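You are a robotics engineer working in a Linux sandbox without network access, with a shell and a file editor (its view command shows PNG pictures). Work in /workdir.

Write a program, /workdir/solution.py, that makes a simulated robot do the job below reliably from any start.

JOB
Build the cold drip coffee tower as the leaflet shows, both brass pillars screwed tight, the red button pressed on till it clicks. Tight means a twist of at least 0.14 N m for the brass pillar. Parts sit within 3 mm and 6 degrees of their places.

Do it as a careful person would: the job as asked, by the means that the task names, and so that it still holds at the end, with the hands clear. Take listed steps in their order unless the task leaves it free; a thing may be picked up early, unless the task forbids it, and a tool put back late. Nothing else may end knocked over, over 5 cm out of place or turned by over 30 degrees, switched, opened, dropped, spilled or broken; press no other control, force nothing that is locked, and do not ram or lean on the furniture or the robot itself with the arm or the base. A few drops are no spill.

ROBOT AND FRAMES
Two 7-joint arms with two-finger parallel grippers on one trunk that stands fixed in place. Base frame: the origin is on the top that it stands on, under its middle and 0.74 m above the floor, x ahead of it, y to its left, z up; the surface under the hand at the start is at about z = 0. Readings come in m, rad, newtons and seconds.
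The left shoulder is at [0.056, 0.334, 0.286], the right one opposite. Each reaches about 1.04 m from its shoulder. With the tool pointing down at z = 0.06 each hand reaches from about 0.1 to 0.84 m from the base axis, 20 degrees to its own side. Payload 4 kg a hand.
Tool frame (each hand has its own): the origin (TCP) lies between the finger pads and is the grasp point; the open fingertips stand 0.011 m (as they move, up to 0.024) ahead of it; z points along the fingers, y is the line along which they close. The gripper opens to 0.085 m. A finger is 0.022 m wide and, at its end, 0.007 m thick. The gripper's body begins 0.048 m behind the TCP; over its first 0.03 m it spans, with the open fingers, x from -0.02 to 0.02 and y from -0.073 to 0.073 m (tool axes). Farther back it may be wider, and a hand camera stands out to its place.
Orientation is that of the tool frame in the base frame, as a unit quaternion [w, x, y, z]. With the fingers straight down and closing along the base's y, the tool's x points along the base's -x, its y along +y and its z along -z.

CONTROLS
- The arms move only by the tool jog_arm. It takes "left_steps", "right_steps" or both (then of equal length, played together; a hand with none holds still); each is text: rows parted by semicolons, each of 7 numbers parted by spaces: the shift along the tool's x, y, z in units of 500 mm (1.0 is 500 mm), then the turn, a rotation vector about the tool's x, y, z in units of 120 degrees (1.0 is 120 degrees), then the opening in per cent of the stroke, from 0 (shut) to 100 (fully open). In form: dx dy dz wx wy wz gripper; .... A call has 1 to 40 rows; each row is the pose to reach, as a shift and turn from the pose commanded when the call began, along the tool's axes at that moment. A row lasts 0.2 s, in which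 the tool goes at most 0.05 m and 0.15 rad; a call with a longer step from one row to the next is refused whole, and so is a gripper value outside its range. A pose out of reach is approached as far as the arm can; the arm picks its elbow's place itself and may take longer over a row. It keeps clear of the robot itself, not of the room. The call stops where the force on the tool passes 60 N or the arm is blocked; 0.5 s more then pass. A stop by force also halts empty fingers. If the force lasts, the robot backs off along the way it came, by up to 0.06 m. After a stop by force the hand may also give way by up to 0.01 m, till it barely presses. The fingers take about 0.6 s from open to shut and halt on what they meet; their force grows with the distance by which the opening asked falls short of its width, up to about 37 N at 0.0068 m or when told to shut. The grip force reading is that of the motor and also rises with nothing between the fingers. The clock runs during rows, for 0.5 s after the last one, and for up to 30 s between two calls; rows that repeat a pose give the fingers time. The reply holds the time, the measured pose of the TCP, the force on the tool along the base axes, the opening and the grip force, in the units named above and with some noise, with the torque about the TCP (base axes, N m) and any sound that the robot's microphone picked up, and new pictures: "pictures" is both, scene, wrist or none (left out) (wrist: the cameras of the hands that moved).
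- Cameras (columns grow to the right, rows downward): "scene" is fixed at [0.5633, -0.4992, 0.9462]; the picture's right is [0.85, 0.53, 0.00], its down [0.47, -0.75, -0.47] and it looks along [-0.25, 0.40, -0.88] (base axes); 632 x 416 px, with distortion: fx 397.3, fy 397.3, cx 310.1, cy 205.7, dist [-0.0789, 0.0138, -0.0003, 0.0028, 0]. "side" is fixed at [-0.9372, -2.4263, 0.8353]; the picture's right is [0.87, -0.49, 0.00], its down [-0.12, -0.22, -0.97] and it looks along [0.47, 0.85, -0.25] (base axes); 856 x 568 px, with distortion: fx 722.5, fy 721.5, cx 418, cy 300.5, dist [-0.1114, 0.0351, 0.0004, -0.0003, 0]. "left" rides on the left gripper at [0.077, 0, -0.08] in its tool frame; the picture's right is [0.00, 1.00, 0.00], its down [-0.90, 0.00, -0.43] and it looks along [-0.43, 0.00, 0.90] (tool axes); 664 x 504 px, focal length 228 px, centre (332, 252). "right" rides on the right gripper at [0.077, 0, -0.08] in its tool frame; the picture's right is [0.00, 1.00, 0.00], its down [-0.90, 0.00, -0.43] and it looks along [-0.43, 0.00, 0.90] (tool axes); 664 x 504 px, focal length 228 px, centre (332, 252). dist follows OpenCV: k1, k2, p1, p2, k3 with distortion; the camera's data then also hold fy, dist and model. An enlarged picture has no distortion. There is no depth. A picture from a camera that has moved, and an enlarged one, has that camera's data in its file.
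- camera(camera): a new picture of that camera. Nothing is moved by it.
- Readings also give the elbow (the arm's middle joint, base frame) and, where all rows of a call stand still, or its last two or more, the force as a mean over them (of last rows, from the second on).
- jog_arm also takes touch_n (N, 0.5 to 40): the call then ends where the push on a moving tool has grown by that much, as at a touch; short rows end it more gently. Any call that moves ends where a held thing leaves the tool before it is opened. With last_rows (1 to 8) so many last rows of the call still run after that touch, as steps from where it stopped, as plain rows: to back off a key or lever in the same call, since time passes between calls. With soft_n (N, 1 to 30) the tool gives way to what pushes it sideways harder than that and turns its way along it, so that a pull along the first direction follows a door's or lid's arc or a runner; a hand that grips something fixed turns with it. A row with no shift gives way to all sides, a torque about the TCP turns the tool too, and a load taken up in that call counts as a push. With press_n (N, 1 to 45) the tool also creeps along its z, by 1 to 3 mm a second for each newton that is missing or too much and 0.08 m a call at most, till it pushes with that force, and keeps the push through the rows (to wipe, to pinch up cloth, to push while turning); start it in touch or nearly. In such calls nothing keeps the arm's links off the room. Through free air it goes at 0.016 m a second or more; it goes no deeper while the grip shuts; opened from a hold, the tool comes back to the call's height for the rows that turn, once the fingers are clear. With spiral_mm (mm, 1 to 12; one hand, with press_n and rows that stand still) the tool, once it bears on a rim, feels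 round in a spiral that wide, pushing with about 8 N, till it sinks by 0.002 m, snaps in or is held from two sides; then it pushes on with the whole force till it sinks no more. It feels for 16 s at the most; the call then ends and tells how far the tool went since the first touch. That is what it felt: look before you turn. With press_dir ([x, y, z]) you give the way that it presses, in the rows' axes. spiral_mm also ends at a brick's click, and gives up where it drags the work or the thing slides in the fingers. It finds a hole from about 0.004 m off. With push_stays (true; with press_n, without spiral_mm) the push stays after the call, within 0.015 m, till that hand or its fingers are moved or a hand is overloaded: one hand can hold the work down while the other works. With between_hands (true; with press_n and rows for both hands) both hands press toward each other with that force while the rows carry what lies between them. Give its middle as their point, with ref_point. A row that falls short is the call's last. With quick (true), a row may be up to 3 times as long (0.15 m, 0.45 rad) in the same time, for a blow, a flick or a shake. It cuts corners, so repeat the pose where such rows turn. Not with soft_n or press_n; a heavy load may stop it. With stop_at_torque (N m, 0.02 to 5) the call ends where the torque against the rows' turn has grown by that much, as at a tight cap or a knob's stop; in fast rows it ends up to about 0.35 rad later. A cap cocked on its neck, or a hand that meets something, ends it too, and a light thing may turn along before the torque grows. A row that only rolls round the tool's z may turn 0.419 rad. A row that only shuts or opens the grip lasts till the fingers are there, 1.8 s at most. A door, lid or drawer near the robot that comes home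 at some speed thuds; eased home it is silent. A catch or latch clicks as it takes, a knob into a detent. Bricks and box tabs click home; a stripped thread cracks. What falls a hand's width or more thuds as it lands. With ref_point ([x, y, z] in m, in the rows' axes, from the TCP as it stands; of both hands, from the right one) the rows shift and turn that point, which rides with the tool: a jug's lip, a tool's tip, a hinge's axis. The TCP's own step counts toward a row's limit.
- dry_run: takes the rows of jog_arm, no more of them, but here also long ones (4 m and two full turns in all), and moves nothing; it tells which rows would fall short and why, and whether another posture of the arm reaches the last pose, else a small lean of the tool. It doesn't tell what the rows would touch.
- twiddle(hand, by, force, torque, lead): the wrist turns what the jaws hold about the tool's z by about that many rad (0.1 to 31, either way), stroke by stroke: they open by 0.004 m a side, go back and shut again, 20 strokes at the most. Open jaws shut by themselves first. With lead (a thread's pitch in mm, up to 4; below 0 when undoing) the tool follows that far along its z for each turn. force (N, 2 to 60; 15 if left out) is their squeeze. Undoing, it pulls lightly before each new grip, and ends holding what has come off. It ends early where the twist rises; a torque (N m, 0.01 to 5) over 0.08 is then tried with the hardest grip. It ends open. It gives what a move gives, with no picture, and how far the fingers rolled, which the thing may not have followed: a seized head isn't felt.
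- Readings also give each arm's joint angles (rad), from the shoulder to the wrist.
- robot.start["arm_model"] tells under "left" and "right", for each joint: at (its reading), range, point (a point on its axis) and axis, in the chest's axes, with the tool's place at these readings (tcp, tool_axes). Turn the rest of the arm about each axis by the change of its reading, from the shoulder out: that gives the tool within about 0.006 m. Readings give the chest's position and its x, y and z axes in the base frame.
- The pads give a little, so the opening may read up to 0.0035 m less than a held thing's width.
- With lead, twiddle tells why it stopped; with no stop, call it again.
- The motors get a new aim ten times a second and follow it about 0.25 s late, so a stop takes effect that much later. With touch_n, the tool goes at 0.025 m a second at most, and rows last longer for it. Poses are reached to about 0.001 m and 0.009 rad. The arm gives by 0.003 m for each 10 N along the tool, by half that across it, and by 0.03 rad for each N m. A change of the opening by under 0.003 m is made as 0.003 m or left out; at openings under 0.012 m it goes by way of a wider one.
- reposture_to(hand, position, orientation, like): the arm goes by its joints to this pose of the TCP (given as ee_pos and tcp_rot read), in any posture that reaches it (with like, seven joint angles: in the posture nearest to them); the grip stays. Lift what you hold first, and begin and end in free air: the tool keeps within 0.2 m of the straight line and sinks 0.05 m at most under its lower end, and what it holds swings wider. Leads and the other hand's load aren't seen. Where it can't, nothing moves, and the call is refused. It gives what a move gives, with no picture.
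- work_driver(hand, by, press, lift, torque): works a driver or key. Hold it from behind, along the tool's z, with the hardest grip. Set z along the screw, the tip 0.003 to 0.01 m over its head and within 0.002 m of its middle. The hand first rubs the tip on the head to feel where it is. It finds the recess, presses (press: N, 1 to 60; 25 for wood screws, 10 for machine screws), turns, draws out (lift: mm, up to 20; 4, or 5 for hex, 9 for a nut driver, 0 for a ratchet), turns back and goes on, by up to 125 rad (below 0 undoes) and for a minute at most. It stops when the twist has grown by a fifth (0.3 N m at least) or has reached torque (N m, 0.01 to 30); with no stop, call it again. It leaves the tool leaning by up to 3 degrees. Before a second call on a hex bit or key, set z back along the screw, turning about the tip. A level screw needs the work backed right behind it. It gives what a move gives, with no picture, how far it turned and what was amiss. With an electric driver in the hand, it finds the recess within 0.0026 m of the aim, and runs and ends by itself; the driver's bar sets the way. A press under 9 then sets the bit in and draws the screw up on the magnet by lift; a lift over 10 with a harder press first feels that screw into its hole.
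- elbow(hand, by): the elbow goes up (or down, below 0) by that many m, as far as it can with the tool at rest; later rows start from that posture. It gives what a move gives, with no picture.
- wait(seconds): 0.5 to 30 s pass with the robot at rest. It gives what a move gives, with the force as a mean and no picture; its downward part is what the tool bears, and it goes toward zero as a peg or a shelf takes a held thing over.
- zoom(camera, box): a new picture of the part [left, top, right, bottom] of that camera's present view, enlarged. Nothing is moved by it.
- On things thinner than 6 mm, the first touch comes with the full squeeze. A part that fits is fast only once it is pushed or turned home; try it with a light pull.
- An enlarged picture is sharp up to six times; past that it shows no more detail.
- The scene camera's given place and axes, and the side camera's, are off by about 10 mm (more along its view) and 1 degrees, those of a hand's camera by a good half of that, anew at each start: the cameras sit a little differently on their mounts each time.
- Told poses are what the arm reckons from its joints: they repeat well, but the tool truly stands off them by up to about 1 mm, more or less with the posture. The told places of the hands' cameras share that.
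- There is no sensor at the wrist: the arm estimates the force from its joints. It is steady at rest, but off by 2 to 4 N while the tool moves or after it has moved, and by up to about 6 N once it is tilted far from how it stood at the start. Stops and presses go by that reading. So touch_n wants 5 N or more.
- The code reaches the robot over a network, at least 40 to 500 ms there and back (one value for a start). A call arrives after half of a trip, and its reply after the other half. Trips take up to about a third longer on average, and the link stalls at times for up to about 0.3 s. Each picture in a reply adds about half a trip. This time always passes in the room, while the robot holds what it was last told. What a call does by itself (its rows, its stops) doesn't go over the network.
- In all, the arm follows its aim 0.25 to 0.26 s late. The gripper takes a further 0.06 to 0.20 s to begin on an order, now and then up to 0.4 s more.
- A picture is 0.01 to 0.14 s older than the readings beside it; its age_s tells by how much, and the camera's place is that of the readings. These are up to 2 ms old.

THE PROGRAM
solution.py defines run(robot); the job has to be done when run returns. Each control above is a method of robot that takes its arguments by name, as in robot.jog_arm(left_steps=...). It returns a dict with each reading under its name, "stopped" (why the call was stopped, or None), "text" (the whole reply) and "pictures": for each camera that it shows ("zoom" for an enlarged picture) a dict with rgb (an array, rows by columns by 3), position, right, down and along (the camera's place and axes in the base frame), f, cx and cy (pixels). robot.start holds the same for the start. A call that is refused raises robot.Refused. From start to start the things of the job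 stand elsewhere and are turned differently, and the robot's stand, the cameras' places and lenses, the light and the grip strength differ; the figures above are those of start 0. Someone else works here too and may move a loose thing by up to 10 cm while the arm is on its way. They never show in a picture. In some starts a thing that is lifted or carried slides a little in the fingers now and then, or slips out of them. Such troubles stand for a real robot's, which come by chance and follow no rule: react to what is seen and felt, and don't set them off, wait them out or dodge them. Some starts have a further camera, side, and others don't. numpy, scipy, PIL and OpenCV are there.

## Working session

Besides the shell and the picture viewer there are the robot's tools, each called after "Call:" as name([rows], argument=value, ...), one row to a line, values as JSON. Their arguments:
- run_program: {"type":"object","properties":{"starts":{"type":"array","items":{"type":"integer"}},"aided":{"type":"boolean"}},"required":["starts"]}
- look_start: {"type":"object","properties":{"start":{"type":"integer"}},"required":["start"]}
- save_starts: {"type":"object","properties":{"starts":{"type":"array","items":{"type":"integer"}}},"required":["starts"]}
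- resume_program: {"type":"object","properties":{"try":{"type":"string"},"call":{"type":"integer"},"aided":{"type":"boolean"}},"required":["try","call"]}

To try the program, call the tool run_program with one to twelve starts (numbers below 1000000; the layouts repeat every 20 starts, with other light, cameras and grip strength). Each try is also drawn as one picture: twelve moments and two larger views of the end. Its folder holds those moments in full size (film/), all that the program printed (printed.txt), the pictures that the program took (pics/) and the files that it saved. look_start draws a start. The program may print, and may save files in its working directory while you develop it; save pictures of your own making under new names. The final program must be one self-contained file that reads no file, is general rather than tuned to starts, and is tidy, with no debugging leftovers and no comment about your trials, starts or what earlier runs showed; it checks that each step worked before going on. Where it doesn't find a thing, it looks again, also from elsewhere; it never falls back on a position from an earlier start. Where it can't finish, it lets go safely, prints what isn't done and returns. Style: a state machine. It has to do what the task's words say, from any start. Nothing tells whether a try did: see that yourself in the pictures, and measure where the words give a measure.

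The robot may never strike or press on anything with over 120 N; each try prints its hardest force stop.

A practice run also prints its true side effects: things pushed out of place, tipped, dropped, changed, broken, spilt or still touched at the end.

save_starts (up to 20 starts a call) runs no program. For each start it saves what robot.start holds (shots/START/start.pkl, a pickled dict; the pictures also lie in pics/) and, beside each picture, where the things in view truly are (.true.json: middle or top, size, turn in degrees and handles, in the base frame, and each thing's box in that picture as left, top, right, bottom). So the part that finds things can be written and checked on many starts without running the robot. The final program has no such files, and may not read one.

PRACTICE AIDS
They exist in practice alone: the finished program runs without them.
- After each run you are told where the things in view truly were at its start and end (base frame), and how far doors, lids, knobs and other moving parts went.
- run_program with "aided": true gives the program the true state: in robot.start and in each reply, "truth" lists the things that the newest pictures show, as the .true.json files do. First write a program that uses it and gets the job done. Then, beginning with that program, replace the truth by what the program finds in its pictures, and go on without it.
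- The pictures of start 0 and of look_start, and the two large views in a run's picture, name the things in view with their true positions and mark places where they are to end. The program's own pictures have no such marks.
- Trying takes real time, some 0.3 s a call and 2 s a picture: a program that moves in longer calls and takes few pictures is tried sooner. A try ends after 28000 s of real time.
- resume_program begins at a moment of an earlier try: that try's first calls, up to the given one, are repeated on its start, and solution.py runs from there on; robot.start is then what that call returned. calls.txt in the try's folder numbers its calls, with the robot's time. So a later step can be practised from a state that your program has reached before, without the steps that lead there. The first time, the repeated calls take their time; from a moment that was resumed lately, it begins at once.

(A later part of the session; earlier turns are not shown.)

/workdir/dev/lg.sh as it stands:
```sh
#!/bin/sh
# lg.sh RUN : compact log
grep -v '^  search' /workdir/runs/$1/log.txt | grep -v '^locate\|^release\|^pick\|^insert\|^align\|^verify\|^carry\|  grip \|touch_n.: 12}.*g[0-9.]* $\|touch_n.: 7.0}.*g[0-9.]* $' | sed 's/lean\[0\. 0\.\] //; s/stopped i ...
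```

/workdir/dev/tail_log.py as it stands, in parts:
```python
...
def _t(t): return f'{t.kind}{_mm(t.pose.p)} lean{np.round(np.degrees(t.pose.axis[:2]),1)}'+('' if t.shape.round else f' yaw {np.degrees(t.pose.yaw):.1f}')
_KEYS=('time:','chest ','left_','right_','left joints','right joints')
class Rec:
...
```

Call:
run_program(starts=[61,62,63,64,65,66,67,73,75,77])

```text
start 61: the program ran to its end; ended at 610 s after 235 calls; force stops 0; side effects: none; picture: runs/022_start61/film.png
truly, at the start (base frame, m): drip tower base middle [0.234, 0.001, 0.061], turned -59.0 degrees; cork coaster middle [0.185, 0.171, 0.021], turned -93.0 degrees; glass carafe middle [0.366, -0.406, 0.036], turned 98.0 degrees; carafe collar middle [0.359, -0.161, 0.015], turned 116.0 degrees; walnut deck middle [0.259, 0.328, 0.02], turned -93.0 degrees; walnut deck middle [0.349, 0.323, 0.02], turned -93.0 degrees; pillar finial middle [0.296, 0.214, 0.019], turned -124.0 degrees; pillar finial middle [0.347, -0.064, 0.011], turned -91.0 degrees; amber coffee chamber middle [0.023, -0.111, 0.026], turned -158.0 degrees; stem filter middle [0.284, -0.24, 0.03], turned 29.0 degrees; drip spreader middle [0.456, -0.286, 0.007], turned 88.0 degrees; drip valve seat middle [0.348, -0.319, 0.028], turned -159.0 degrees; valve rod middle [0.315, -0.387, 0.05], turned -90.0 degrees; blue water tank middle [0.093, -0.428, 0.023], turned 117.0 degrees; tank lid middle [0.157, -0.331, 0.016], turned 65.0 degrees; brass pillar middle [0.347, 0.202, 0.051], turned -93.0 degrees
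truly, at the end (base frame, m): drip tower base middle [0.234, 0.001, 0.061], turned -59.0 degrees; cork coaster middle [0.233, 0.003, 0.022], turned 76.0 degrees; glass carafe middle [0.233, 0.003, 0.052], turned -112.0 degrees; carafe collar middle [0.359, -0.161, 0.015], turned 116.0 degrees; walnut deck middle [0.259, 0.328, 0.02], turned -93.0 degrees; walnut deck middle [0.349, 0.323, 0.02], turned -93.0 degrees; pillar finial middle [0.296, 0.214, 0.019], turned -124.0 degrees; pillar finial middle [0.347, -0.064, 0.011], turned -91.0 degrees; amber coffee chamber middle [0.023, -0.111, 0.026], turned -158.0 degrees; stem filter middle [0.284, -0.24, 0.03], turned 29.0 degrees; drip spreader middle [0.456, -0.286, 0.007], turned 88.0 degrees; drip valve seat middle [0.348, -0.319, 0.028], turned -159.0 degrees; valve rod middle [0.315, -0.387, 0.05], turned -90.0 degrees; blue water tank middle [0.093, -0.428, 0.023], turned 117.0 degrees; tank lid middle [0.157, -0.331, 0.016], turned 65.0 degrees; brass pillar middle [0.347, 0.202, 0.051], turned -93.0 degrees
carafe, verify: it isn't firmly in its place yet
carafe, locate: it is no longer where it was
carafe, search: it is nowhere to be seen
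carafe, locate: it is no longer where it was
carafe, search: it is nowhere to be seen
carafe, search: it is nowhere to be seen
Not done: carafe, collar, lower deck, first pillar, second pillar, chamber, filter, spreader, upper deck, first finial, second finial, seat, rod, tank, lid, button

start 62: the program ran to its end; ended at 1047 s after 520 calls; force stops 0; side effects: none; picture: runs/022_start62/film.png
truly, at the start (base frame, m): drip tower base middle [0.189, 0.051, 0.061], turned 2.0 degrees; cork coaster middle [0.181, 0.209, 0.021], turned -89.0 degrees; glass carafe middle [0.083, -0.099, 0.028], turned -94.0 degrees; carafe collar middle [0.513, -0.304, 0.007], turned -132.0 degrees; walnut deck middle [0.242, 0.37, 0.02], turned -89.0 degrees; walnut deck middle [0.332, 0.372, 0.02], turned -89.0 degrees; pillar finial middle [0.265, 0.251, 0.019], turned -89.0 degrees; pillar finial middle [0.183, 0.384, 0.019], turned 156.0 degrees; amber coffee chamber middle [0.346, -0.012, 0.026], turned 117.0 degrees; stem filter middle [0.295, -0.187, 0.03], turned -90.0 degrees; drip spreader middle [0.363, -0.162, 0.015], turned 104.0 degrees; drip valve seat middle [0.259, -0.279, 0.028], turned 144.0 degrees; valve rod middle [0.315, -0.337, 0.05], turned -90.0 degrees; blue water tank middle [0.119, -0.22, 0.023], turned -158.0 degrees; tank lid middle [0.375, -0.381, 0.015], turned 101.0 degrees; brass pillar middle [0.34, 0.253, 0.051], turned -89.0 degrees
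truly, at the end (base frame, m): drip tower base middle [0.188, 0.051, 0.061], turned 1.0 degrees; cork coaster middle [0.189, 0.052, 0.022], turned 160.0 degrees; glass carafe middle [0.189, 0.052, 0.052], turned -34.0 degrees; carafe collar middle [0.189, 0.053, 0.081], turned -43.0 degrees; walnut deck middle [0.187, 0.052, 0.104], turned -179.0 degrees; walnut deck middle [0.189, 0.05, 0.178], turned -179.0 degrees; pillar finial middle [0.131, 0.049, 0.193], turned -57.0 degrees; pillar finial middle [0.247, 0.052, 0.193], turned 55.0 degrees; amber coffee chamber middle [0.188, 0.053, 0.12], turned 148.0 degrees; stem filter middle [0.188, 0.053, 0.12], turned -40.0 degrees; drip spreader middle [0.188, 0.053, 0.147], turned 154.0 degrees; drip valve seat middle [0.189, 0.051, 0.18], turned -115.0 degrees; valve rod middle [0.189, 0.051, 0.214], turned -10.0 degrees; blue water tank middle [0.189, 0.05, 0.209], turned -168.0 degrees; tank lid middle [0.19, 0.051, 0.236], turned -80.0 degrees; brass pillar middle [0.246, 0.052, 0.151], turned -111.0 degrees
The tower is built.

start 63: the program ran to its end; ended at 915 s after 506 calls; force stops 0; side effects: none; picture: runs/022_start63/film.png
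truly, at the start (base frame, m): drip tower base middle [0.29, 0.065, 0.061], turned -31.0 degrees; cork coaster middle [0.31, 0.21, 0.021], turned -90.0 degrees; glass carafe middle [0.258, -0.245, 0.034], turned 170.0 degrees; carafe collar middle [0.399, -0.098, 0.015], turned 39.0 degrees; walnut deck middle [0.375, 0.37, 0.02], turned -90.0 degrees; walnut deck middle [0.465, 0.37, 0.02], turned -90.0 degrees; pillar finial middle [0.395, 0.25, 0.019], turned -90.0 degrees; pillar finial middle [0.123, 0.171, 0.011], turned -97.0 degrees; amber coffee chamber middle [0.479, -0.308, 0.034], turned -156.0 degrees; stem filter middle [0.395, -0.187, 0.03], turned -90.0 degrees; drip spreader middle [0.458, 0.106, 0.007], turned 88.0 degrees; drip valve seat middle [0.216, -0.079, 0.02], turned 119.0 degrees; valve rod middle [0.415, -0.337, 0.05], turned -90.0 degrees; blue water tank middle [0.305, -0.37, 0.029], turned 114.0 degrees; tank lid middle [0.586, -0.224, 0.01], turned 59.0 degrees; brass pillar middle [0.47, 0.25, 0.051], turned -90.0 degrees
truly, at the end (base frame, m): drip tower base middle [0.29, 0.067, 0.061], turned -30.0 degrees; cork coaster middle [0.291, 0.067, 0.022], turned -8.0 degrees; glass carafe middle [0.292, 0.067, 0.052], turned -139.0 degrees; carafe collar middle [0.292, 0.068, 0.081], turned 42.0 degrees; walnut deck middle [0.29, 0.067, 0.104], turned 150.0 degrees; walnut deck middle [0.29, 0.066, 0.178], turned 150.0 degrees; pillar finial middle [0.34, 0.038, 0.193], turned -159.0 degrees; pillar finial middle [0.24, 0.096, 0.193], turned -138.0 degrees; amber coffee chamber middle [0.289, 0.068, 0.12], turned -106.0 degrees; stem filter middle [0.289, 0.069, 0.12], turned -60.0 degrees; drip spreader middle [0.289, 0.069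, 0.147], turned 38.0 degrees; drip valve seat middle [0.29, 0.067, 0.18], turned 120.0 degrees; valve rod middle [0.289, 0.067, 0.214], turned -30.0 degrees; blue water tank middle [0.29, 0.068, 0.209], turned -127.0 degrees; tank lid middle [0.29, 0.068, 0.236], turned 96.0 degrees; brass pillar middle [0.24, 0.096, 0.151], turned -127.0 degrees
collar, pick: it is not under the hand
The tower is built.

start 64: the program ran to its end; ended at 1499 s after 658 calls; force stops 0; side effects: none; picture: runs/022_start64/film.png
truly, at the start (base frame, m): drip tower base middle [0.208, 0.102, 0.061], turned 20.0 degrees; cork coaster middle [0.21, 0.26, 0.021], turned -90.0 degrees; glass carafe middle [0.132, -0.016, 0.028], turned 172.0 degrees; carafe collar middle [0.338, -0.024, 0.015], turned -28.0 degrees; walnut deck middle [0.275, 0.42, 0.02], turned -90.0 degrees; walnut deck middle [0.365, 0.42, 0.02], turned -90.0 degrees; pillar finial middle [0.295, 0.3, 0.019], turned -90.0 degrees; pillar finial middle [0.442, 0.435, 0.011], turned 69.0 degrees; amber coffee chamber middle [0.216, -0.407, 0.026], turned -122.0 degrees; stem filter middle [0.27, -0.193, 0.03], turned 107.0 degrees; drip spreader middle [0.553, -0.266, 0.007], turned 168.0 degrees; drip valve seat middle [0.359, -0.222, 0.028], turned -46.0 degrees; valve rod middle [0.315, -0.287, 0.05], turned -90.0 degrees; blue water tank middle [0.2, -0.14, 0.031], turned 162.0 degrees; tank lid middle [0.354, 0.161, 0.01], turned -164.0 degrees; brass pillar middle [0.37, 0.3, 0.051], turned -90.0 degrees
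truly, at the end (base frame, m): drip tower base middle [0.208, 0.102, 0.061], turned 20.0 degrees; cork coaster middle [0.208, 0.102, 0.022], turned -112.0 degrees; glass carafe middle [0.208, 0.102, 0.052], turned -174.0 degrees; carafe collar middle [0.207, 0.103, 0.081], turned 12.0 degrees; walnut deck middle [0.209, 0.102, 0.104], turned -160.0 degrees; walnut deck middle [0.208, 0.102, 0.178], turned -161.0 degrees; pillar finial middle [0.154, 0.083, 0.193], turned 164.0 degrees; pillar finial middle [0.263, 0.122, 0.193], turned 19.0 degrees; amber coffee chamber middle [0.209, 0.103, 0.12], turned 152.0 degrees; drip spreader middle [0.209, 0.104, 0.147], turned -132.0 degrees; drip valve seat middle [0.207, 0.103, 0.18], turned 33.0 degrees; valve rod middle [0.207, 0.103, 0.214], turned -9.0 degrees; blue water tank middle [0.206, 0.103, 0.209], turned 172.0 degrees; tank lid middle [0.206, 0.104, 0.236], turned 158.0 degrees; brass pillar middle [0.263, 0.122, 0.151], turned -96.0 degrees; brass pillar middle [0.153, 0.083, 0.151], turned -135.0 degrees
coaster, insert: it stays 2 mm above its place
coaster, insert: it stays 2 mm above its place
coaster, insert: it stays 3 mm above its place
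coaster, insert: it stays 3 mm above its place
coaster, insert: it stays 3 mm above its place
coaster, insert: it stays 2 mm above its place
coaster, insert: it stays 2 mm above its place
chamber, insert: it stays 4 mm above its place
lid, pick: it is not under the hand
The tower is built.

start 65: the program ran to its end; ended at 971 s after 502 calls; force stops 0; side effects: none; picture: runs/022_start65/film.png
truly, at the start (base frame, m): drip tower base middle [0.29, 0.088, 0.061], turned -15.0 degrees; cork coaster middle [0.31, 0.21, 0.021], turned -90.0 degrees; glass carafe middle [0.272, -0.056, 0.033], turned 63.0 degrees; carafe collar middle [0.356, -0.02, 0.007], turned -60.0 degrees; walnut deck middle [0.375, 0.37, 0.02], turned -90.0 degrees; walnut deck middle [0.465, 0.37, 0.02], turned -90.0 degrees; pillar finial middle [0.4, 0.26, 0.019], turned 5.0 degrees; pillar finial middle [0.486, 0.104, 0.011], turned -58.0 degrees; amber coffee chamber middle [0.245, -0.405, 0.026], turned -89.0 degrees; stem filter middle [0.404, -0.231, 0.03], turned 85.0 degrees; drip spreader middle [0.479, -0.347, 0.015], turned -104.0 degrees; drip valve seat middle [0.195, -0.156, 0.02], turned 115.0 degrees; valve rod middle [0.415, -0.337, 0.05], turned -90.0 degrees; blue water tank middle [0.342, -0.313, 0.031], turned -113.0 degrees; tank lid middle [0.454, -0.006, 0.01], turned -129.0 degrees; brass pillar middle [0.47, 0.25, 0.051], turned -90.0 degrees
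truly, at the end (base frame, m): drip tower base middle [0.29, 0.088, 0.061], turned -15.0 degrees; cork coaster middle [0.29, 0.087, 0.022], turned -129.0 degrees; glass carafe middle [0.291, 0.086, 0.052], turned 83.0 degrees; carafe collar middle [0.291, 0.085, 0.081], turned -2.0 degrees; walnut deck middle [0.29, 0.087, 0.104], turned 165.0 degrees; walnut deck middle [0.29, 0.088, 0.178], turned 165.0 degrees; pillar finial middle [0.234, 0.103, 0.193], turned -24.0 degrees; pillar finial middle [0.346, 0.073, 0.193], turned -49.0 degrees; amber coffee chamber middle [0.289, 0.087, 0.12], turned 2.0 degrees; stem filter middle [0.288, 0.087, 0.12], turned 169.0 degrees; drip spreader middle [0.288, 0.086, 0.147], turned -13.0 degrees; drip valve seat middle [0.291, 0.087, 0.18], turned 140.0 degrees; valve rod middle [0.291, 0.087, 0.214], turned 8.0 degrees; blue water tank middle [0.291, 0.086, 0.209], turned -14.0 degrees; tank lid middle [0.292, 0.087, 0.236], turned -43.0 degrees; brass pillar middle [0.234, 0.103, 0.151], turned -123.0 degrees
The tower is built.

start 66: the program ran to its end; ended at 1223 s after 567 calls; force stops 0; side effects: none; picture: runs/022_start66/film.png
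truly, at the start (base frame, m): drip tower base middle [0.282, 0.109, 0.061], turned -24.0 degrees; cork coaster middle [0.26, 0.26, 0.021], turned -90.0 degrees; glass carafe middle [0.109, 0.205, 0.028], turned 137.0 degrees; carafe collar middle [0.243, -0.122, 0.015], turned -106.0 degrees; walnut deck middle [0.325, 0.42, 0.02], turned -90.0 degrees; walnut deck middle [0.415, 0.42, 0.02], turned -90.0 degrees; pillar finial middle [0.343, 0.319, 0.019], turned 12.0 degrees; pillar finial middle [0.269, 0.354, 0.019], turned 179.0 degrees; amber coffee chamber middle [0.276, -0.252, 0.034], turned 79.0 degrees; stem filter middle [0.325, -0.169, 0.03], turned 75.0 degrees; drip spreader middle [0.553, -0.19, 0.007], turned 42.0 degrees; drip valve seat middle [0.082, -0.138, 0.02], turned -43.0 degrees; valve rod middle [0.365, -0.287, 0.05], turned -90.0 degrees; blue water tank middle [0.291, -0.368, 0.023], turned -92.0 degrees; tank lid middle [0.452, -0.313, 0.015], turned 129.0 degrees; brass pillar middle [0.42, 0.3, 0.051], turned -90.0 degrees
truly, at the end (base frame, m): drip tower base middle [0.282, 0.109, 0.061], turned -24.0 degrees; cork coaster middle [0.283, 0.11, 0.022], turned 55.0 degrees; glass carafe middle [0.283, 0.111, 0.052], turned 117.0 degrees; carafe collar middle [0.283, 0.112, 0.081], turned -85.0 degrees; walnut deck middle [0.283, 0.108, 0.104], turned 156.0 degrees; walnut deck middle [0.283, 0.109, 0.178], turned 156.0 degrees; pillar finial middle [0.335, 0.086, 0.193], turned -79.0 degrees; pillar finial middle [0.23, 0.133, 0.193], turned 170.0 degrees; amber coffee chamber middle [0.283, 0.108, 0.12], turned 139.0 degrees; stem filter middle [0.284, 0.108, 0.12], turned 98.0 degrees; drip spreader middle [0.283, 0.108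, 0.147], turned 96.0 degrees; drip valve seat middle [0.284, 0.109, 0.18], turned -74.0 degrees; valve rod middle [0.284, 0.108, 0.214], turned -30.0 degrees; blue water tank middle [0.284, 0.109, 0.209], turned -11.0 degrees; tank lid middle [0.285, 0.109, 0.236], turned -169.0 degrees; brass pillar middle [0.229, 0.133, 0.151], turned -137.0 degrees
coaster, insert: it stays 2 mm above its place
coaster, insert: it stays 2 mm above its place
coaster, insert: it stays 2 mm above its place
coaster, insert: it stays 2 mm above its place
The tower is built.

start 67: the program ran to its end; ended at 1007 s after 529 calls; force stops 0; side effects: none; picture: runs/022_start67/film.png
truly, at the start (base frame, m): drip tower base middle [0.317, 0.058, 0.061], turned -96.0 degrees; cork coaster middle [0.288, 0.213, 0.021], turned -92.0 degrees; glass carafe middle [0.395, -0.082, 0.036], turned -166.0 degrees; carafe collar middle [0.47, -0.32, 0.015], turned -14.0 degrees; walnut deck middle [0.36, 0.371, 0.02], turned -92.0 degrees; walnut deck middle [0.449, 0.367, 0.02], turned -92.0 degrees; pillar finial middle [0.375, 0.25, 0.019], turned -92.0 degrees; pillar finial middle [0.234, 0.016, 0.011], turned -157.0 degrees; amber coffee chamber middle [0.455, -0.243, 0.034], turned -13.0 degrees; stem filter middle [0.378, -0.23, 0.03], turned -151.0 degrees; drip spreader middle [0.472, -0.11, 0.015], turned -90.0 degrees; drip valve seat middle [0.581, -0.29, 0.02], turned -27.0 degrees; valve rod middle [0.415, -0.337, 0.05], turned -90.0 degrees; blue water tank middle [0.194, -0.246, 0.023], turned 173.0 degrees; tank lid middle [0.395, -0.47, 0.01], turned 89.0 degrees; brass pillar middle [0.45, 0.247, 0.051], turned -92.0 degrees
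truly, at the end (base frame, m): drip tower base middle [0.317, 0.058, 0.061], turned -95.0 degrees; cork coaster middle [0.317, 0.059, 0.022], turned -22.0 degrees; glass carafe middle [0.318, 0.059, 0.052], turned 174.0 degrees; carafe collar middle [0.318, 0.06, 0.081], turned 37.0 degrees; walnut deck middle [0.318, 0.058, 0.104], turned 84.0 degrees; walnut deck middle [0.317, 0.059, 0.178], turned -96.0 degrees; pillar finial middle [0.322, 0.116, 0.193], turned -114.0 degrees; pillar finial middle [0.312, 0.0, 0.193], turned -78.0 degrees; amber coffee chamber middle [0.317, 0.059, 0.12], turned -4.0 degrees; stem filter middle [0.317, 0.06, 0.12], turned -116.0 degrees; drip spreader middle [0.317, 0.059, 0.147], turned -100.0 degrees; drip valve seat middle [0.318, 0.059, 0.18], turned 15.0 degrees; valve rod middle [0.318, 0.06, 0.214], turned -30.0 degrees; blue water tank middle [0.318, 0.06, 0.209], turned 133.0 degrees; tank lid middle [0.319, 0.061, 0.236], turned 178.0 degrees; brass pillar middle [0.322, 0.116, 0.151], turned -127.0 degrees
seat, pick: it is not under the hand
seat, insert: it stays 6 mm above its place
The tower is built.

start 73: the program ran to its end; ended at 982 s after 517 calls; force stops 0; side effects: none; picture: runs/022_start73/film.png
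truly, at the start (base frame, m): drip tower base middle [0.236, 0.11, 0.061], turned -86.0 degrees; cork coaster middle [0.23, 0.272, 0.021], turned -95.0 degrees; glass carafe middle [0.124, -0.021, 0.028], turned -12.0 degrees; carafe collar middle [0.455, -0.256, 0.013], turned -147.0 degrees; walnut deck middle [0.308, 0.426, 0.02], turned -95.0 degrees; walnut deck middle [0.398, 0.419, 0.02], turned -95.0 degrees; pillar finial middle [0.338, 0.31, 0.019], turned -83.0 degrees; pillar finial middle [0.199, 0.343, 0.019], turned -73.0 degrees; amber coffee chamber middle [0.273, -0.063, 0.034], turned 3.0 degrees; stem filter middle [0.345, -0.137, 0.03], turned -90.0 degrees; drip spreader middle [0.164, -0.145, 0.007], turned -26.0 degrees; drip valve seat middle [0.365, 0.043, 0.02], turned 15.0 degrees; valve rod middle [0.365, -0.287, 0.05], turned -90.0 degrees; blue water tank middle [0.203, -0.304, 0.028], turned -173.0 degrees; tank lid middle [0.345, -0.074, 0.018], turned -95.0 degrees; brass pillar middle [0.393, 0.299, 0.051], turned -95.0 degrees
truly, at the end (base frame, m): drip tower base middle [0.236, 0.11, 0.061], turned -86.0 degrees; cork coaster middle [0.237, 0.11, 0.022], turned 176.0 degrees; glass carafe middle [0.238, 0.11, 0.052], turned 88.0 degrees; carafe collar middle [0.238, 0.111, 0.081], turned -79.0 degrees; walnut deck middle [0.236, 0.11, 0.104], turned 94.0 degrees; walnut deck middle [0.236, 0.11, 0.178], turned 94.0 degrees; pillar finial middle [0.24, 0.052, 0.193], turned 177.0 degrees; pillar finial middle [0.232, 0.168, 0.193], turned -82.0 degrees; amber coffee chamber middle [0.237, 0.11, 0.12], turned 83.0 degrees; stem filter middle [0.237, 0.109, 0.12], turned -48.0 degrees; drip spreader middle [0.237, 0.109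, 0.147], turned 107.0 degrees; drip valve seat middle [0.236, 0.11, 0.18], turned 26.0 degrees; valve rod middle [0.237, 0.11, 0.214], turned -21.0 degrees; blue water tank middle [0.237, 0.11, 0.209], turned -173.0 degrees; tank lid middle [0.237, 0.11, 0.236], turned -74.0 degrees; brass pillar middle [0.232, 0.168, 0.151], turned -128.0 degrees
lower deck, pick: the deck slipped out of the fingers
The tower is built.

start 75: the program ran to its end; ended at 242 s after 151 calls; force stops 0; side effects: none; picture: runs/022_start75/film.png
truly, at the start (base frame, m): drip tower base middle [0.32, 0.106, 0.061], turned -95.0 degrees; cork coaster middle [0.31, 0.26, 0.021], turned -90.0 degrees; glass carafe middle [0.495, -0.244, 0.036], turned -54.0 degrees; carafe collar middle [0.327, -0.264, 0.015], turned 65.0 degrees; walnut deck middle [0.375, 0.42, 0.02], turned -90.0 degrees; walnut deck middle [0.465, 0.42, 0.02], turned -90.0 degrees; pillar finial middle [0.419, 0.315, 0.019], turned -5.0 degrees; pillar finial middle [0.68, 0.343, 0.011], turned 24.0 degrees; amber coffee chamber middle [0.445, 0.027, 0.026], turned -101.0 degrees; stem filter middle [0.396, -0.18, 0.03], turned 119.0 degrees; drip spreader middle [0.152, -0.009, 0.007], turned -17.0 degrees; drip valve seat middle [0.432, -0.375, 0.02], turned 173.0 degrees; valve rod middle [0.415, -0.287, 0.05], turned -90.0 degrees; blue water tank middle [0.574, -0.344, 0.023], turned 95.0 degrees; tank lid middle [0.432, -0.089, 0.018], turned -60.0 degrees; brass pillar middle [0.47, 0.3, 0.051], turned -90.0 degrees
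truly, at the end (base frame, m): drip tower base middle [0.32, 0.106, 0.061], turned -95.0 degrees; cork coaster middle [0.323, 0.109, 0.024], turned -113.0 degrees; glass carafe middle [0.495, -0.244, 0.036], turned -54.0 degrees; carafe collar middle [0.327, -0.264, 0.015], turned 65.0 degrees; walnut deck middle [0.375, 0.42, 0.02], turned -90.0 degrees; walnut deck middle [0.465, 0.42, 0.02], turned -90.0 degrees; pillar finial middle [0.419, 0.315, 0.019], turned -5.0 degrees; pillar finial middle [0.68, 0.343, 0.011], turned 24.0 degrees; amber coffee chamber middle [0.445, 0.027, 0.026], turned -101.0 degrees; stem filter middle [0.396, -0.18, 0.03], turned 119.0 degrees; drip spreader middle [0.152, -0.009, 0.007], turned -17.0 degrees; drip valve seat middle [0.432, -0.375, 0.02], turned 173.0 degrees; valve rod middle [0.415, -0.287, 0.05], turned -90.0 degrees; blue water tank middle [0.574, -0.344, 0.023], turned 95.0 degrees; tank lid middle [0.432, -0.089, 0.018], turned -60.0 degrees; brass pillar middle [0.47, 0.3, 0.051], turned -90.0 degrees
coaster, verify: it isn't firmly in its place yet
coaster, locate: it is no longer where it was
coaster, search: it is nowhere to be seen
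coaster, search: it is nowhere to be seen
coaster, search: it is nowhere to be seen
Not done: coaster, carafe, collar, lower deck, first pillar, second pillar, chamber, filter, spreader, upper deck, first finial, second finial, seat, rod, tank, lid, button

start 77: the program ran to its end; ended at 1374 s after 595 calls; force stops 0; side effects: none; picture: runs/022_start77/film.png
truly, at the start (base frame, m): drip tower base middle [0.275, 0.06, 0.061], turned 122.0 degrees; cork coaster middle [0.277, 0.229, 0.021], turned -93.0 degrees; glass carafe middle [0.438, -0.026, 0.028], turned -80.0 degrees; carafe collar middle [0.331, -0.138, 0.015], turned -39.0 degrees; walnut deck middle [0.352, 0.385, 0.02], turned -93.0 degrees; walnut deck middle [0.442, 0.38, 0.02], turned -93.0 degrees; pillar finial middle [0.394, 0.264, 0.019], turned -10.0 degrees; pillar finial middle [0.258, 0.398, 0.019], turned 130.0 degrees; amber coffee chamber middle [0.192, -0.291, 0.026], turned 79.0 degrees; stem filter middle [0.395, -0.187, 0.03], turned -90.0 degrees; drip spreader middle [0.46, -0.307, 0.015], turned 5.0 degrees; drip valve seat middle [0.155, -0.386, 0.02], turned -111.0 degrees; valve rod middle [0.415, -0.337, 0.05], turned -90.0 degrees; blue water tank middle [0.534, -0.416, 0.023], turned 122.0 degrees; tank lid middle [0.579, -0.238, 0.01], turned 88.0 degrees; brass pillar middle [0.439, 0.26, 0.051], turned -93.0 degrees
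truly, at the end (base frame, m): drip tower base middle [0.275, 0.06, 0.061], turned 122.0 degrees; cork coaster middle [0.275, 0.06, 0.022], turned -20.0 degrees; glass carafe middle [0.275, 0.06, 0.052], turned 30.0 degrees; carafe collar middle [0.276, 0.059, 0.081], turned 21.0 degrees; walnut deck middle [0.274, 0.06, 0.104], turned 122.0 degrees; walnut deck middle [0.275, 0.06, 0.178], turned 122.0 degrees; pillar finial middle [0.305, 0.011, 0.193], turned -51.0 degrees; pillar finial middle [0.244, 0.109, 0.193], turned 160.0 degrees; amber coffee chamber middle [0.274, 0.059, 0.12], turned 79.0 degrees; stem filter middle [0.275, 0.058, 0.12], turned -10.0 degrees; drip spreader middle [0.275, 0.059, 0.147], turned 106.0 degrees; drip valve seat middle [0.274, 0.061, 0.18], turned 29.0 degrees; valve rod middle [0.274, 0.061, 0.214], turned 9.0 degrees; blue water tank middle [0.273, 0.06, 0.209], turned -128.0 degrees; tank lid middle [0.274, 0.06, 0.236], turned 169.0 degrees; brass pillar middle [0.244, 0.109, 0.151], turned -139.0 degrees
coaster, insert: it stays 4 mm above its place
coaster, insert: it stays 3 mm above its place
coaster, insert: it stays 3 mm above its place
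coaster, insert: it stays 2 mm above its place
coaster, insert: it stays 3 mm above its place
filter, pick: it is not under the hand
The tower is built.
```

```bash
cd /workdir; sh dev/lg.sh 022_start75 230 | head -40; echo; sh dev/lg.sh 022_start77 230 | sed -n 1,50p
```

```text
calibrate right #0 t0 real0 cpu0 mb95
 #3 t1.6 jog_arm {} p[372.2 -57.5 340.4] F[0.2, 0.6, -0.1] w85.2 g0.1 head pan, tilt: [0.143, 1.038]
 #6 t3.5 jog_arm {} p[444.5 312.2 340.4] F[-0.9, -0.5, 1.9] w85.2 g0.1 head pan, tilt: [0.143, 1.038]
survey right #6 t3.5 real11 cpu1 mb124
 #7 t5.3 jog_arm {} p[ 461.5 -102.5 309.1] F[0.4, 1.2, -0.8] w85.2 g0.0 head pan, tilt: [0.143, 1.038]
 #10 t8.4 jog_arm {} p[ 515.7 -375.3 310.1] F[0.2, 0.6, -0.5] w85.2 g0.0 head pan, tilt: [0.143, 1.038]
 #13 t12.5 jog_arm {} p[ 246.6 -481.4 311.5] F[1.7, 0.1, -0.4] w85.2 g0.0 head pan, tilt: [0.143, 1.038]
 #16 t15.5 jog_arm {} p[ 222.8 -191.4 309.8] F[1.0, 1.0, -1.0] w85.2 g0.0 head pan, tilt: [0.143, 1.038]
 #19 t24.5 jog_arm {} p[443. 174.5 339.4] F[-2.3, 0.8, 0.0] w85.2 g0.1 head pan, tilt: [0.143, 1.038]
 #20 t26.5 jog_arm {} p[443.4 156.5 310.3] F[-2.7, -0.2, 2.2] w85.2 g0.1 head pan, tilt: [0.143, 1.038]
 #23 t29.1 jog_arm {} p[515.7 376.7 309.6] F[-3.2, -2.0, -0.1] w85.2 g0.0 head pan, tilt: [0.143, 1.038]
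 #26 t32.0 jog_arm {} p[211.5 241. 310.2] F[-1.7, -0.2, 0.0] w85.2 g0.0 head pan, tilt: [0.143, 1.038]
== approach coaster right #28 t32.0 real240 cpu46 mb298
 #29 t68.5 jog_arm {} p[435.6 -92. 185.2] F[0.9, 0.8, 0.5] w85.2 g0.0 head pan, tilt: [0.143, 1.038]
 #30 t71.6 jog_arm {} p[311.5 260. 154.6] F[-1.1, -0.9, 1.3] w82.5 g0.1 head pan, tilt: [0.143, 1.038]
 plan left yaw 70 open 82 q [ 0.25 0.14 -0.02 2.29 0.01 0.71 1.64]
 near 0.84 coaster[311.1 259.5 16. ] lean[0. 0.]
 #33 t73.4 jog_arm {} p[310.8 259.6 61.7] F[-1.2, -1.0, 0.4] w82.5 g0.1 head pan, tilt: [0.143, 1.038]
 fit#34 measure_part coaster[311.5 259.5 16. ] d[ 0.4 -0.1 -0. ] tool-d[-0.1 -0.4 0. ] ev[0.8]
 #35 t74.4 jog_arm {} p[311.7 259.3 57.9] F[-1.2, 1.6, 0.2] w82.5 g0.0 head pan, tilt: [0.143, 1.038]
 #36 t75.8 jog_arm {'touch_n': 12} p[311.6 259.3 39. ] F[-0.6, 0.2, 2.3] w82.5 g0.1 head pan, tilt: [0.143, 1.038]
 #37 t77.6 jog_arm {} p[311.4 259.2 38.9] F[-0.8, 0.3, 2.3] w58.0 g36.0 head pan, tilt: [0.143, 1.038]
 #38 t78.8 jog_arm {} p[311.8 259. 78.6] F[-2.0, -0.5, 0.1] w58.0 g36.1 head pan, tilt: [0.143, 1.038]
 load#39 coaster[311.9 259.3 55.7] lean[-0.1 -0.1] tool-d[0. 0. 0.] 0.3:[0.7] -0.3:[0.72] -7.6:[0.35] -16.4:[0.23]
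 #40 t82.2 jog_arm {} p[350.3 157.8 181.5] F[-0.7, -0.6, 0.4] w58.0 g36.6 head pan, tilt: [0.143, 1.038]
 yaw 60 q [ 0.37 0.24 -0.19 2.04 0.05 0.86 1.51] grip 58.0
 load#41 coaster[350.4 157.9 158.6] lean[0.1 0.3] tool-d[0. 0. 0.] 0.0:[0.66] -0.9:[0.67] -8.0:[0.31] -16.5:[0.15]
 fit#42 track_tower base[320.8 105.8 1.3] yaw 84.6 d[ 0.2 -0.2 0. ] tool-d[ 0.1 -0.3 -0. ] ev[0.7]
 fit#43 measure_mate base[320.8 105.5 1.3] yaw 84.6 d[-0.1 -0.3 -0.1] tool-d[ 0.3 -0.1 0.1] ev[0.83]
 #44 t83.9 jog_arm {} p[321. 104.9 181.6] F[-2.1, -0.2, 0.5] w58.0 g35.9 head pan, tilt: [0.143, 1.038]
 #45 t89.7 jog_arm {'touch_n': 7.0} p[320.6 105.8 52. ] F[-1.6, 0.1, 0.2] w57.6 g35.7 head pan, tilt: [0.143, 1.038]
 fit#47 side_view base[321.4 105.4 0.8] yaw 84.6 d[ 0.6 -0.4 -0.5] tool-d[ 0.1 -0.7 0.5] ev[0.42]
 load#47 coaster[321.2 106.7 30.4] lean[-0.2 -0.4] tool-d[-0.6 -0.1 -1.3] 1.3:[0.43, 0.11] -0.4:[0.45, 0.09] -5.5:[0.33, 0.12] -18.5:[0.1, 0.03]
 #48 t91.2 jog_arm {'touch_n': 12} p[320. 104.6 46.6] F[-1.4, 0.0, 2.1] w57.6 g35.3 head pan, tilt: [0.143, 1.038]
 #49 t92.9 jog_arm {'touch_n': 7.0} p[320. 104.4 42.3] F[-1.9, 0.4, 0.0] w57.6 g35.2 head pan, tilt: [0.143, 1.038] | 5: TOUCH
 RESULT coaster off [-0.3 -0.4 1.4]
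 #50 t93.9 jog_arm {} p[320. 104.4 42.2] F[-1.9, 0.0, -1.0] w69.5 g0.2 head pan, tilt: [0.143, 1.038]
 #51 t95.7 jog_arm {} p[320.2 105.4 159. ] F[-1.5, 0.4, 0.4] w69.5 g0.0 head pan, tilt: [0.143, 1.038]
 #52 t96.9 jog_arm {} p[320.2 105.4 158.6] F[-1.4, 0.5, 0.2] w85.2 g0.0 head pan, tilt: [0.143, 1.038]
 fit#54 side_view base[321. 105.8 0.6] yaw 84.6 d[ 0.1 0. -0.7] tool-d[-0.1 -0.1 0.7] ev[0.49]

calibrate right #0 t0 real0 cpu0 mb96
survey right #6 t5.4 real12 cpu1 mb124
 #8 t9.5 elbow {'hand': 'right', 'by': 0.03008202219910916} p[ 460.9 -102.2 309.8] F[-0.1, 0.5, -1.3] w85.1 g0.1 
== approach coaster right #28 t31.4 real248 cpu50 mb302
 #30 t71.7 elbow {'hand': 'right', 'by': 0.07850153752246025} p[ 273. -169.5 184.4] F[-1.4, 0.6, -2.3] w85.1 g0.2 
 plan left yaw 50 open 82 q [-0.41 0.19 -0.69 2.29 -0.01 0.76 2. ]
 near 0.83 coaster[275.6 229. 16. ] lean[0. 0.]
 fit#35 measure_part coaster[276. 228.9 16. ] d[ 0.4 -0.1 -0. ] tool-d[-0.2 -0.4 0. ] ev[0.8]
 load#40 coaster[276.1 229.2 56.4] lean[ 0. -0.1] tool-d[0. 0. 0.] -0.1:[0.73] -1.5:[0.71] -5.6:[0.45] -18.6:[0.19]
 yaw 120 q [-0.11 0.1 -0.99 2.28 0.1 0.67 0.09] grip 57.0
 load#42 coaster[242.1 112.8 158.9] lean[0.1 0.1] tool-d[-0.9 0.5 -1. ] 0.7:[0.39] 0.8:[0.55] -9.0:[0.23] -16.6:[0.13]
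 fit#43 track_tower base[273.4 59.4 1.2] yaw 122.3 d[ 0.6 -0.5 0.3] tool-d[ 0.7 -0.2 -0.2] ev[0.7]
 fit#44 measure_mate base[273.4 59.4 1.2] yaw 122.3 d[ 0. -0. -0.] tool-d[ 0. -0. 0.] ev[0.82]
 fit#48 side_view base[275.2 59.5 1.1] yaw 122.3 d[ 1.9 0. -0.1] tool-d[ 0.9 -1.6 0.2] ev[0.49]
 load#48 coaster[273.9 58.7 30.8] lean[-0. 0.] tool-d[ 0.5 0.3 -0.6] 0.6:[0.39, 0.46] 0.6:[0.39, 0.45] -9.3:[0.27, 0.24] -19.4:[0.09, 0.08]
 #50 t103.3 jog_arm {'touch_n': 7.0} p[273.7 60.7 45.1] F[0.1, -1.5, 0.0] w57.0 g36.3 3: TOUCH
 #51 t120.5 jog_arm {'press_n': 10, 'spiral_mm': 3, 'press_dir': [-0.14053850951901836, -0.0016493362133274776, 0.99007383918182]} p[273.4 60.2 44.8] F[-0.8, -1.4, 7.5] w57.0 g36.6 the left tool went since the first touch: [-0.000
 #52 t121.9 jog_arm {'touch_n': 7.0} p[274.2 61.7 44.6] F[-0.2, 1.1, 2.6] w57.0 g36.3 3: TOUCH
 #53 t139.2 jog_arm {'press_n': 10, 'spiral_mm': 3, 'press_dir': [-0.13279272377405255, 0.0073270331116687655, 0.9911167474613918]} p[274.9 63.4 45.1] F[-6.2, 4.0, 9.4] w57.0 g35.7 the left tool went since the first touch: [0.0011
 !! Trouble it stays 4 mm above its place
recover coaster left #53 t139.2 real437 cpu53 mb302
 load#55 coaster[276.6 59.6 70.2] lean[-0. 0.] tool-d[-0.9 0.2 1. ] 0.0:[0.52] -1.2:[0.6] -9.0:[0.31] -18.0:[0.15]
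 yaw 120 q [ 0.08 0.09 -0.79 2.28 0.06 0.65 0.14] grip 57.0
 load#57 coaster[244.3 109.4 157.1] lean[-0.1 0.3] tool-d[0. 0. 0.] -0.1:[0.62] -1.3:[0.63] -5.4:[0.45] -16.2:[0.2]
 fit#58 track_tower base[273.5 59.3 1.4] yaw 122.2 d[ 0.1 -0.1 0.2] tool-d[ 0.2 -0. -0.2] ev[0.69]
 fit#59 measure_mate base[273.5 59.3 1.4] yaw 122.2 d[ 0. -0. -0.] tool-d[ 0. -0. 0.1] ev[0.83]
 fit#66 side_view base[275.2 59.3 1.1] yaw 122.2 d[ 1.7 0. -0.3] tool-d[ 0.8 -1.5 0.4] ev[0.48]
 load#66 coaster[274.1 58.9 31.3] lean[0.1 0.1] tool-d[ 0.7 0. -1.2] 1.3:[0.39, 0.44] 1.3:[0.39, 0.43] -9.6:[0.26, 0.24] -19.2:[0.12, 0.08]
 #68 t160.7 jog_arm {'touch_n': 7.0} p[273.3 60.6 45.6] F[0.3, 0.0, 0.5] w57.0 g35.6 3: TOUCH
 #69 t178.2 jog_arm {'press_n': 10, 'spiral_mm': 3, 'press_dir': [-0.14721088575810223, -0.0018289215881871937, 0.9891034375433844]} p[274. 59.8 45.4] F[-1.3, 5.0, 8.1] w57.0 g36.0 the left tool went since the first touch: [0.0009
 #70 t179.6 jog_arm {'touch_n': 7.0} p[273.9 60.8 45.3] F[-0.9, -0.5, -0.6] w57.0 g36.4 3: TOUCH
 #71 t197.2 jog_arm {'press_n': 10, 'spiral_mm': 3, 'press_dir': [-0.1409977766119559, 0.002298333708061676, 0.9900072447475581]} p[273.5 62. 44.6] F[-1.5, -2.4, 5.2] w57.0 g35.9 the left tool went since the first touch: [-0.0004,
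 !! Trouble it stays 3 mm above its place
recover coaster left #71 t197.2 real570 cpu54 mb302
 load#73 coaster[272.3 63.1 70. ] lean[ 0.1 -0.2] tool-d[-0.6 -0.1 1.1] -0.0:[0.52] -1.2:[0.6] -7.2:[0.38] -15.0:[0.19]
 yaw 119 q [ 0.1 0.08 -0.75 2.29 0.04 0.66 0.18] grip 57.0
 load#75 coaster[243.6 112.3 158. ] lean[0. 0.3] tool-d[0. 0. 0.] 0.4:[0.57] -0.1:[0.58] -8.5:[0.29] -14.4:[0.19]
 fit#76 track_tower base[273.4 59.4 1.6] yaw 122.2 d[-0.1 0.1 0.2] tool-d[-0.1 0. -0.2] ev[0.7]
 fit#77 measure_mate base[273.4 59.5 1.6] yaw 122.2 d[ 0. 0.1 -0. ] tool-d[-0.1 -0. 0. ] ev[0.83]
 fit#81 side_view base[275.2 59.2 1.1] yaw 122.2 d[ 1.8 -0.2 -0.5] tool-d[ 1. -1.5 0.6] ev[0.5]
 load#81 coaster[273.8 60.1 31.1] lean[-0.1 0. ] tool-d[ 0.2 -0.1 -1.2] 1.2:[0.39, 0.48] 1.3:[0.37, 0.48] -9.5:[0.31, 0.24] -19.5:[0.15, 0.01]
 #83 t215.8 jog_arm {'touch_n': 7.0} p[273.5 60.9 45.4] F[-0.8, 1.7, -1.3] w57.0 g35.5 3: TOUCH
 #84 t233.3 jog_arm {'press_n': 10, 'spiral_mm': 3, 'press_dir': [-0.14403132427967197, -0.000475365089963193, 0.989573014817136]} p[273.4 63. 44.6] F[-3.2, -2.2, 5.8] w57.0 g35.6 the left tool went since the first touch: [-0.0002
 #85 t234.7 jog_arm {'touch_n': 7.0} p[274.2 63.9 44.5] F[1.1, 0.8, 2.6] w57.0 g36.4 2: TOUCH
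 #86 t251.9 jog_arm {'press_n': 10, 'spiral_mm': 3, 'press_dir': [-0.13244256985463598, -0.0007959673653380197, 0.9911903611951911]} p[272.7 64.4 44.4] F[-2.0, -0.7, 10.8] w57.0 g36.0 the left tool went since the first touch: [-0.
 !! Trouble it stays 3 mm above its place
recover coaster left #86 t251.9 real701 cpu55 mb302
 load#88 coaster[272.8 63.9 69. ] lean[-0.4 0.4] tool-d[-0.5 0.1 2.5] -0.5:[0.4] -2.5:[0.62] -6.4:[0.44] -16.8:[0.23]
 yaw 120 q [ 0.18 0.07 -0.68 2.28 0.03 0.66 0.17] grip 57.0
 load#90 coaster[243.6 111.4 156.5] lean[0. 0.3] tool-d[0. 0. 0.] 0.5:[0.57] 0.1:[0.56] -9.0:[0.28] -17.8:[0.11]
```

```bash
cd /workdir; sed -i "s/_KEYS=('time:',/_KEYS=('head pan','time:',/" dev/tail_log.py; sed -i "s/s\/stopped in row \/\/;/s\/head pan, tilt: [^]]*]\/\/; s\/stopped in row \/\/;/" dev/lg.sh; sed -i "s/| cut -c1/| grep -v 'jog_arm {} p.* g[0-9.]* *\$' | cut -c1/" dev/lg.sh;  sh dev/lg.sh 022_start75 230 | sed -n 15,60p; ls runs/022_start75/*.jpg
```

```text
 load#47 coaster[321.2 106.7 30.4] lean[-0.2 -0.4] tool-d[-0.6 -0.1 -1.3] 1.3:[0.43, 0.11] -0.4:[0.45, 0.09] -5.5:[0.33, 0.12] -18.5:[0.1, 0.03]
 #48 t91.2 jog_arm {'touch_n': 12} p[320. 104.6 46.6] F[-1.4, 0.0, 2.1] w57.6 g35.3 
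 #49 t92.9 jog_arm {'touch_n': 7.0} p[320. 104.4 42.3] F[-1.9, 0.4, 0.0] w57.6 g35.2 | 5: TOUCH
 RESULT coaster off [-0.3 -0.4 1.4]
 fit#54 side_view base[321. 105.8 0.6] yaw 84.6 d[ 0.1 0. -0.7] tool-d[-0.1 -0.1 0.7] ev[0.49]
 fit#54 inspect coaster[323.2 108. 19.8] lean[0.5 0.3] d[2.4 2.4 0.5] tool-d[-3.3 -0.9 -0.5] ev[0.83, 0.7]
 fit#57 side_view base[320.9 105.9 0.6] yaw 84.6 d[ 0.1 0.1 -0.7] tool-d[-0. -0.2 0.7] ev[0.5]
 fit#57 inspect coaster[323.3 108.1 19.6] lean[0.8 0.1] d[2.5 2.5 0.4] tool-d[-0.9 -3.5 -0.4] ev[0.83, 0.69]
 fit#57 inspect coaster[323.6 108.3 20.5] lean[ 0.2 -3.2] d[ 2.9 2.7 -1.8] tool-d[-0.9 -3.9 1.8] ev[0.78, 0.74]
 fit#57 inspect coaster[323.8 108.1 21.6] lean[-2.4 -2.6] d[ 3. 2.5 -7.7] tool-d[-0.7 -3.9 7.7] ev[0.79, 0.73]
 fit#57 inspect coaster[323.5 104.6 30.7] lean[-1.6 0.7] d[ 2.8 -0.9 -8.6] tool-d[ 2.2 -1.9 8.6] ev[0.74, 0.29]
 !! Trouble it isn't firmly in its place yet
recover coaster left #57 t99.7 real348 cpu51 mb298
== approach coaster left #59 t102.4 real351 cpu51 mb298
 plan left yaw 93 open 82 q [ 0.52 0.26 -0.12 2.13 -0.05 0.71 0.92]
 near 0.29 coaster[315.4 98.8 20.3] lean[0.8 0.4]
== approach coaster left #62 t109.6 real368 cpu56 mb298
 plan right yaw -110 open 82 q [ 0.67 0.68 -0.61 1.53 0.43 1.06 -0.17]
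 near 0.02 coaster[303. 88.3 17.4] lean[ 0.5 -1.1]
 !! Trouble it is no longer where it was
recover coaster right #66 t123.3 real387 cpu60 mb298
search coaster right #68 t125.5 real389 cpu60 mb298
 #76 t137.7 elbow {'hand': 'right', 'by': 0.032578581105869864} p[ 487.6 -193.2 310.5] F[0.2, 1.3, -1.4] w85.2 g0.1 
 !! Trouble it is nowhere to be seen
recover coaster right #97 t156.5 real457 cpu66 mb298
search coaster right #99 t164.2 real463 cpu66 mb298
 #102 t171.7 elbow {'hand': 'right', 'by': 0.021377048102228624} p[433.9 -19.2 310.3] F[0.9, 1.5, -1.7] w85.2 g0.0 
 !! Trouble it is nowhere to be seen
recover coaster right #123 t193.5 real520 cpu72 mb298
search coaster right #125 t202.0 real528 cpu72 mb298
 !! Trouble it is nowhere to be seen
recover coaster right #148 t229.4 real585 cpu80 mb298
finish coaster right #150 t239.0 real594 cpu80 mb298
runs/022_start75/f034_measure_part_coaster1.jpg
runs/022_start75/f039_load_coaster.jpg
runs/022_start75/f041_load_coaster.jpg
runs/022_start75/f042_track_tower_base2.jpg
runs/022_start75/f043_measure_mate_base3.jpg
runs/022_start75/f047_load_coaster.jpg
runs/022_start75/f047_side_view_base4.jpg
runs/022_start75/f054_inspect_coaster6.jpg
runs/022_start75/f054_side_view_base5.jpg
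runs/022_start75/f057_inspect_coaster10.jpg
runs/022_start75/f057_inspect_coaster11.jpg
runs/022_start75/f057_inspect_coaster8.jpg
runs/022_start75/f057_inspect_coaster9.jpg
runs/022_start75/f057_side_view_base7.jpg
```

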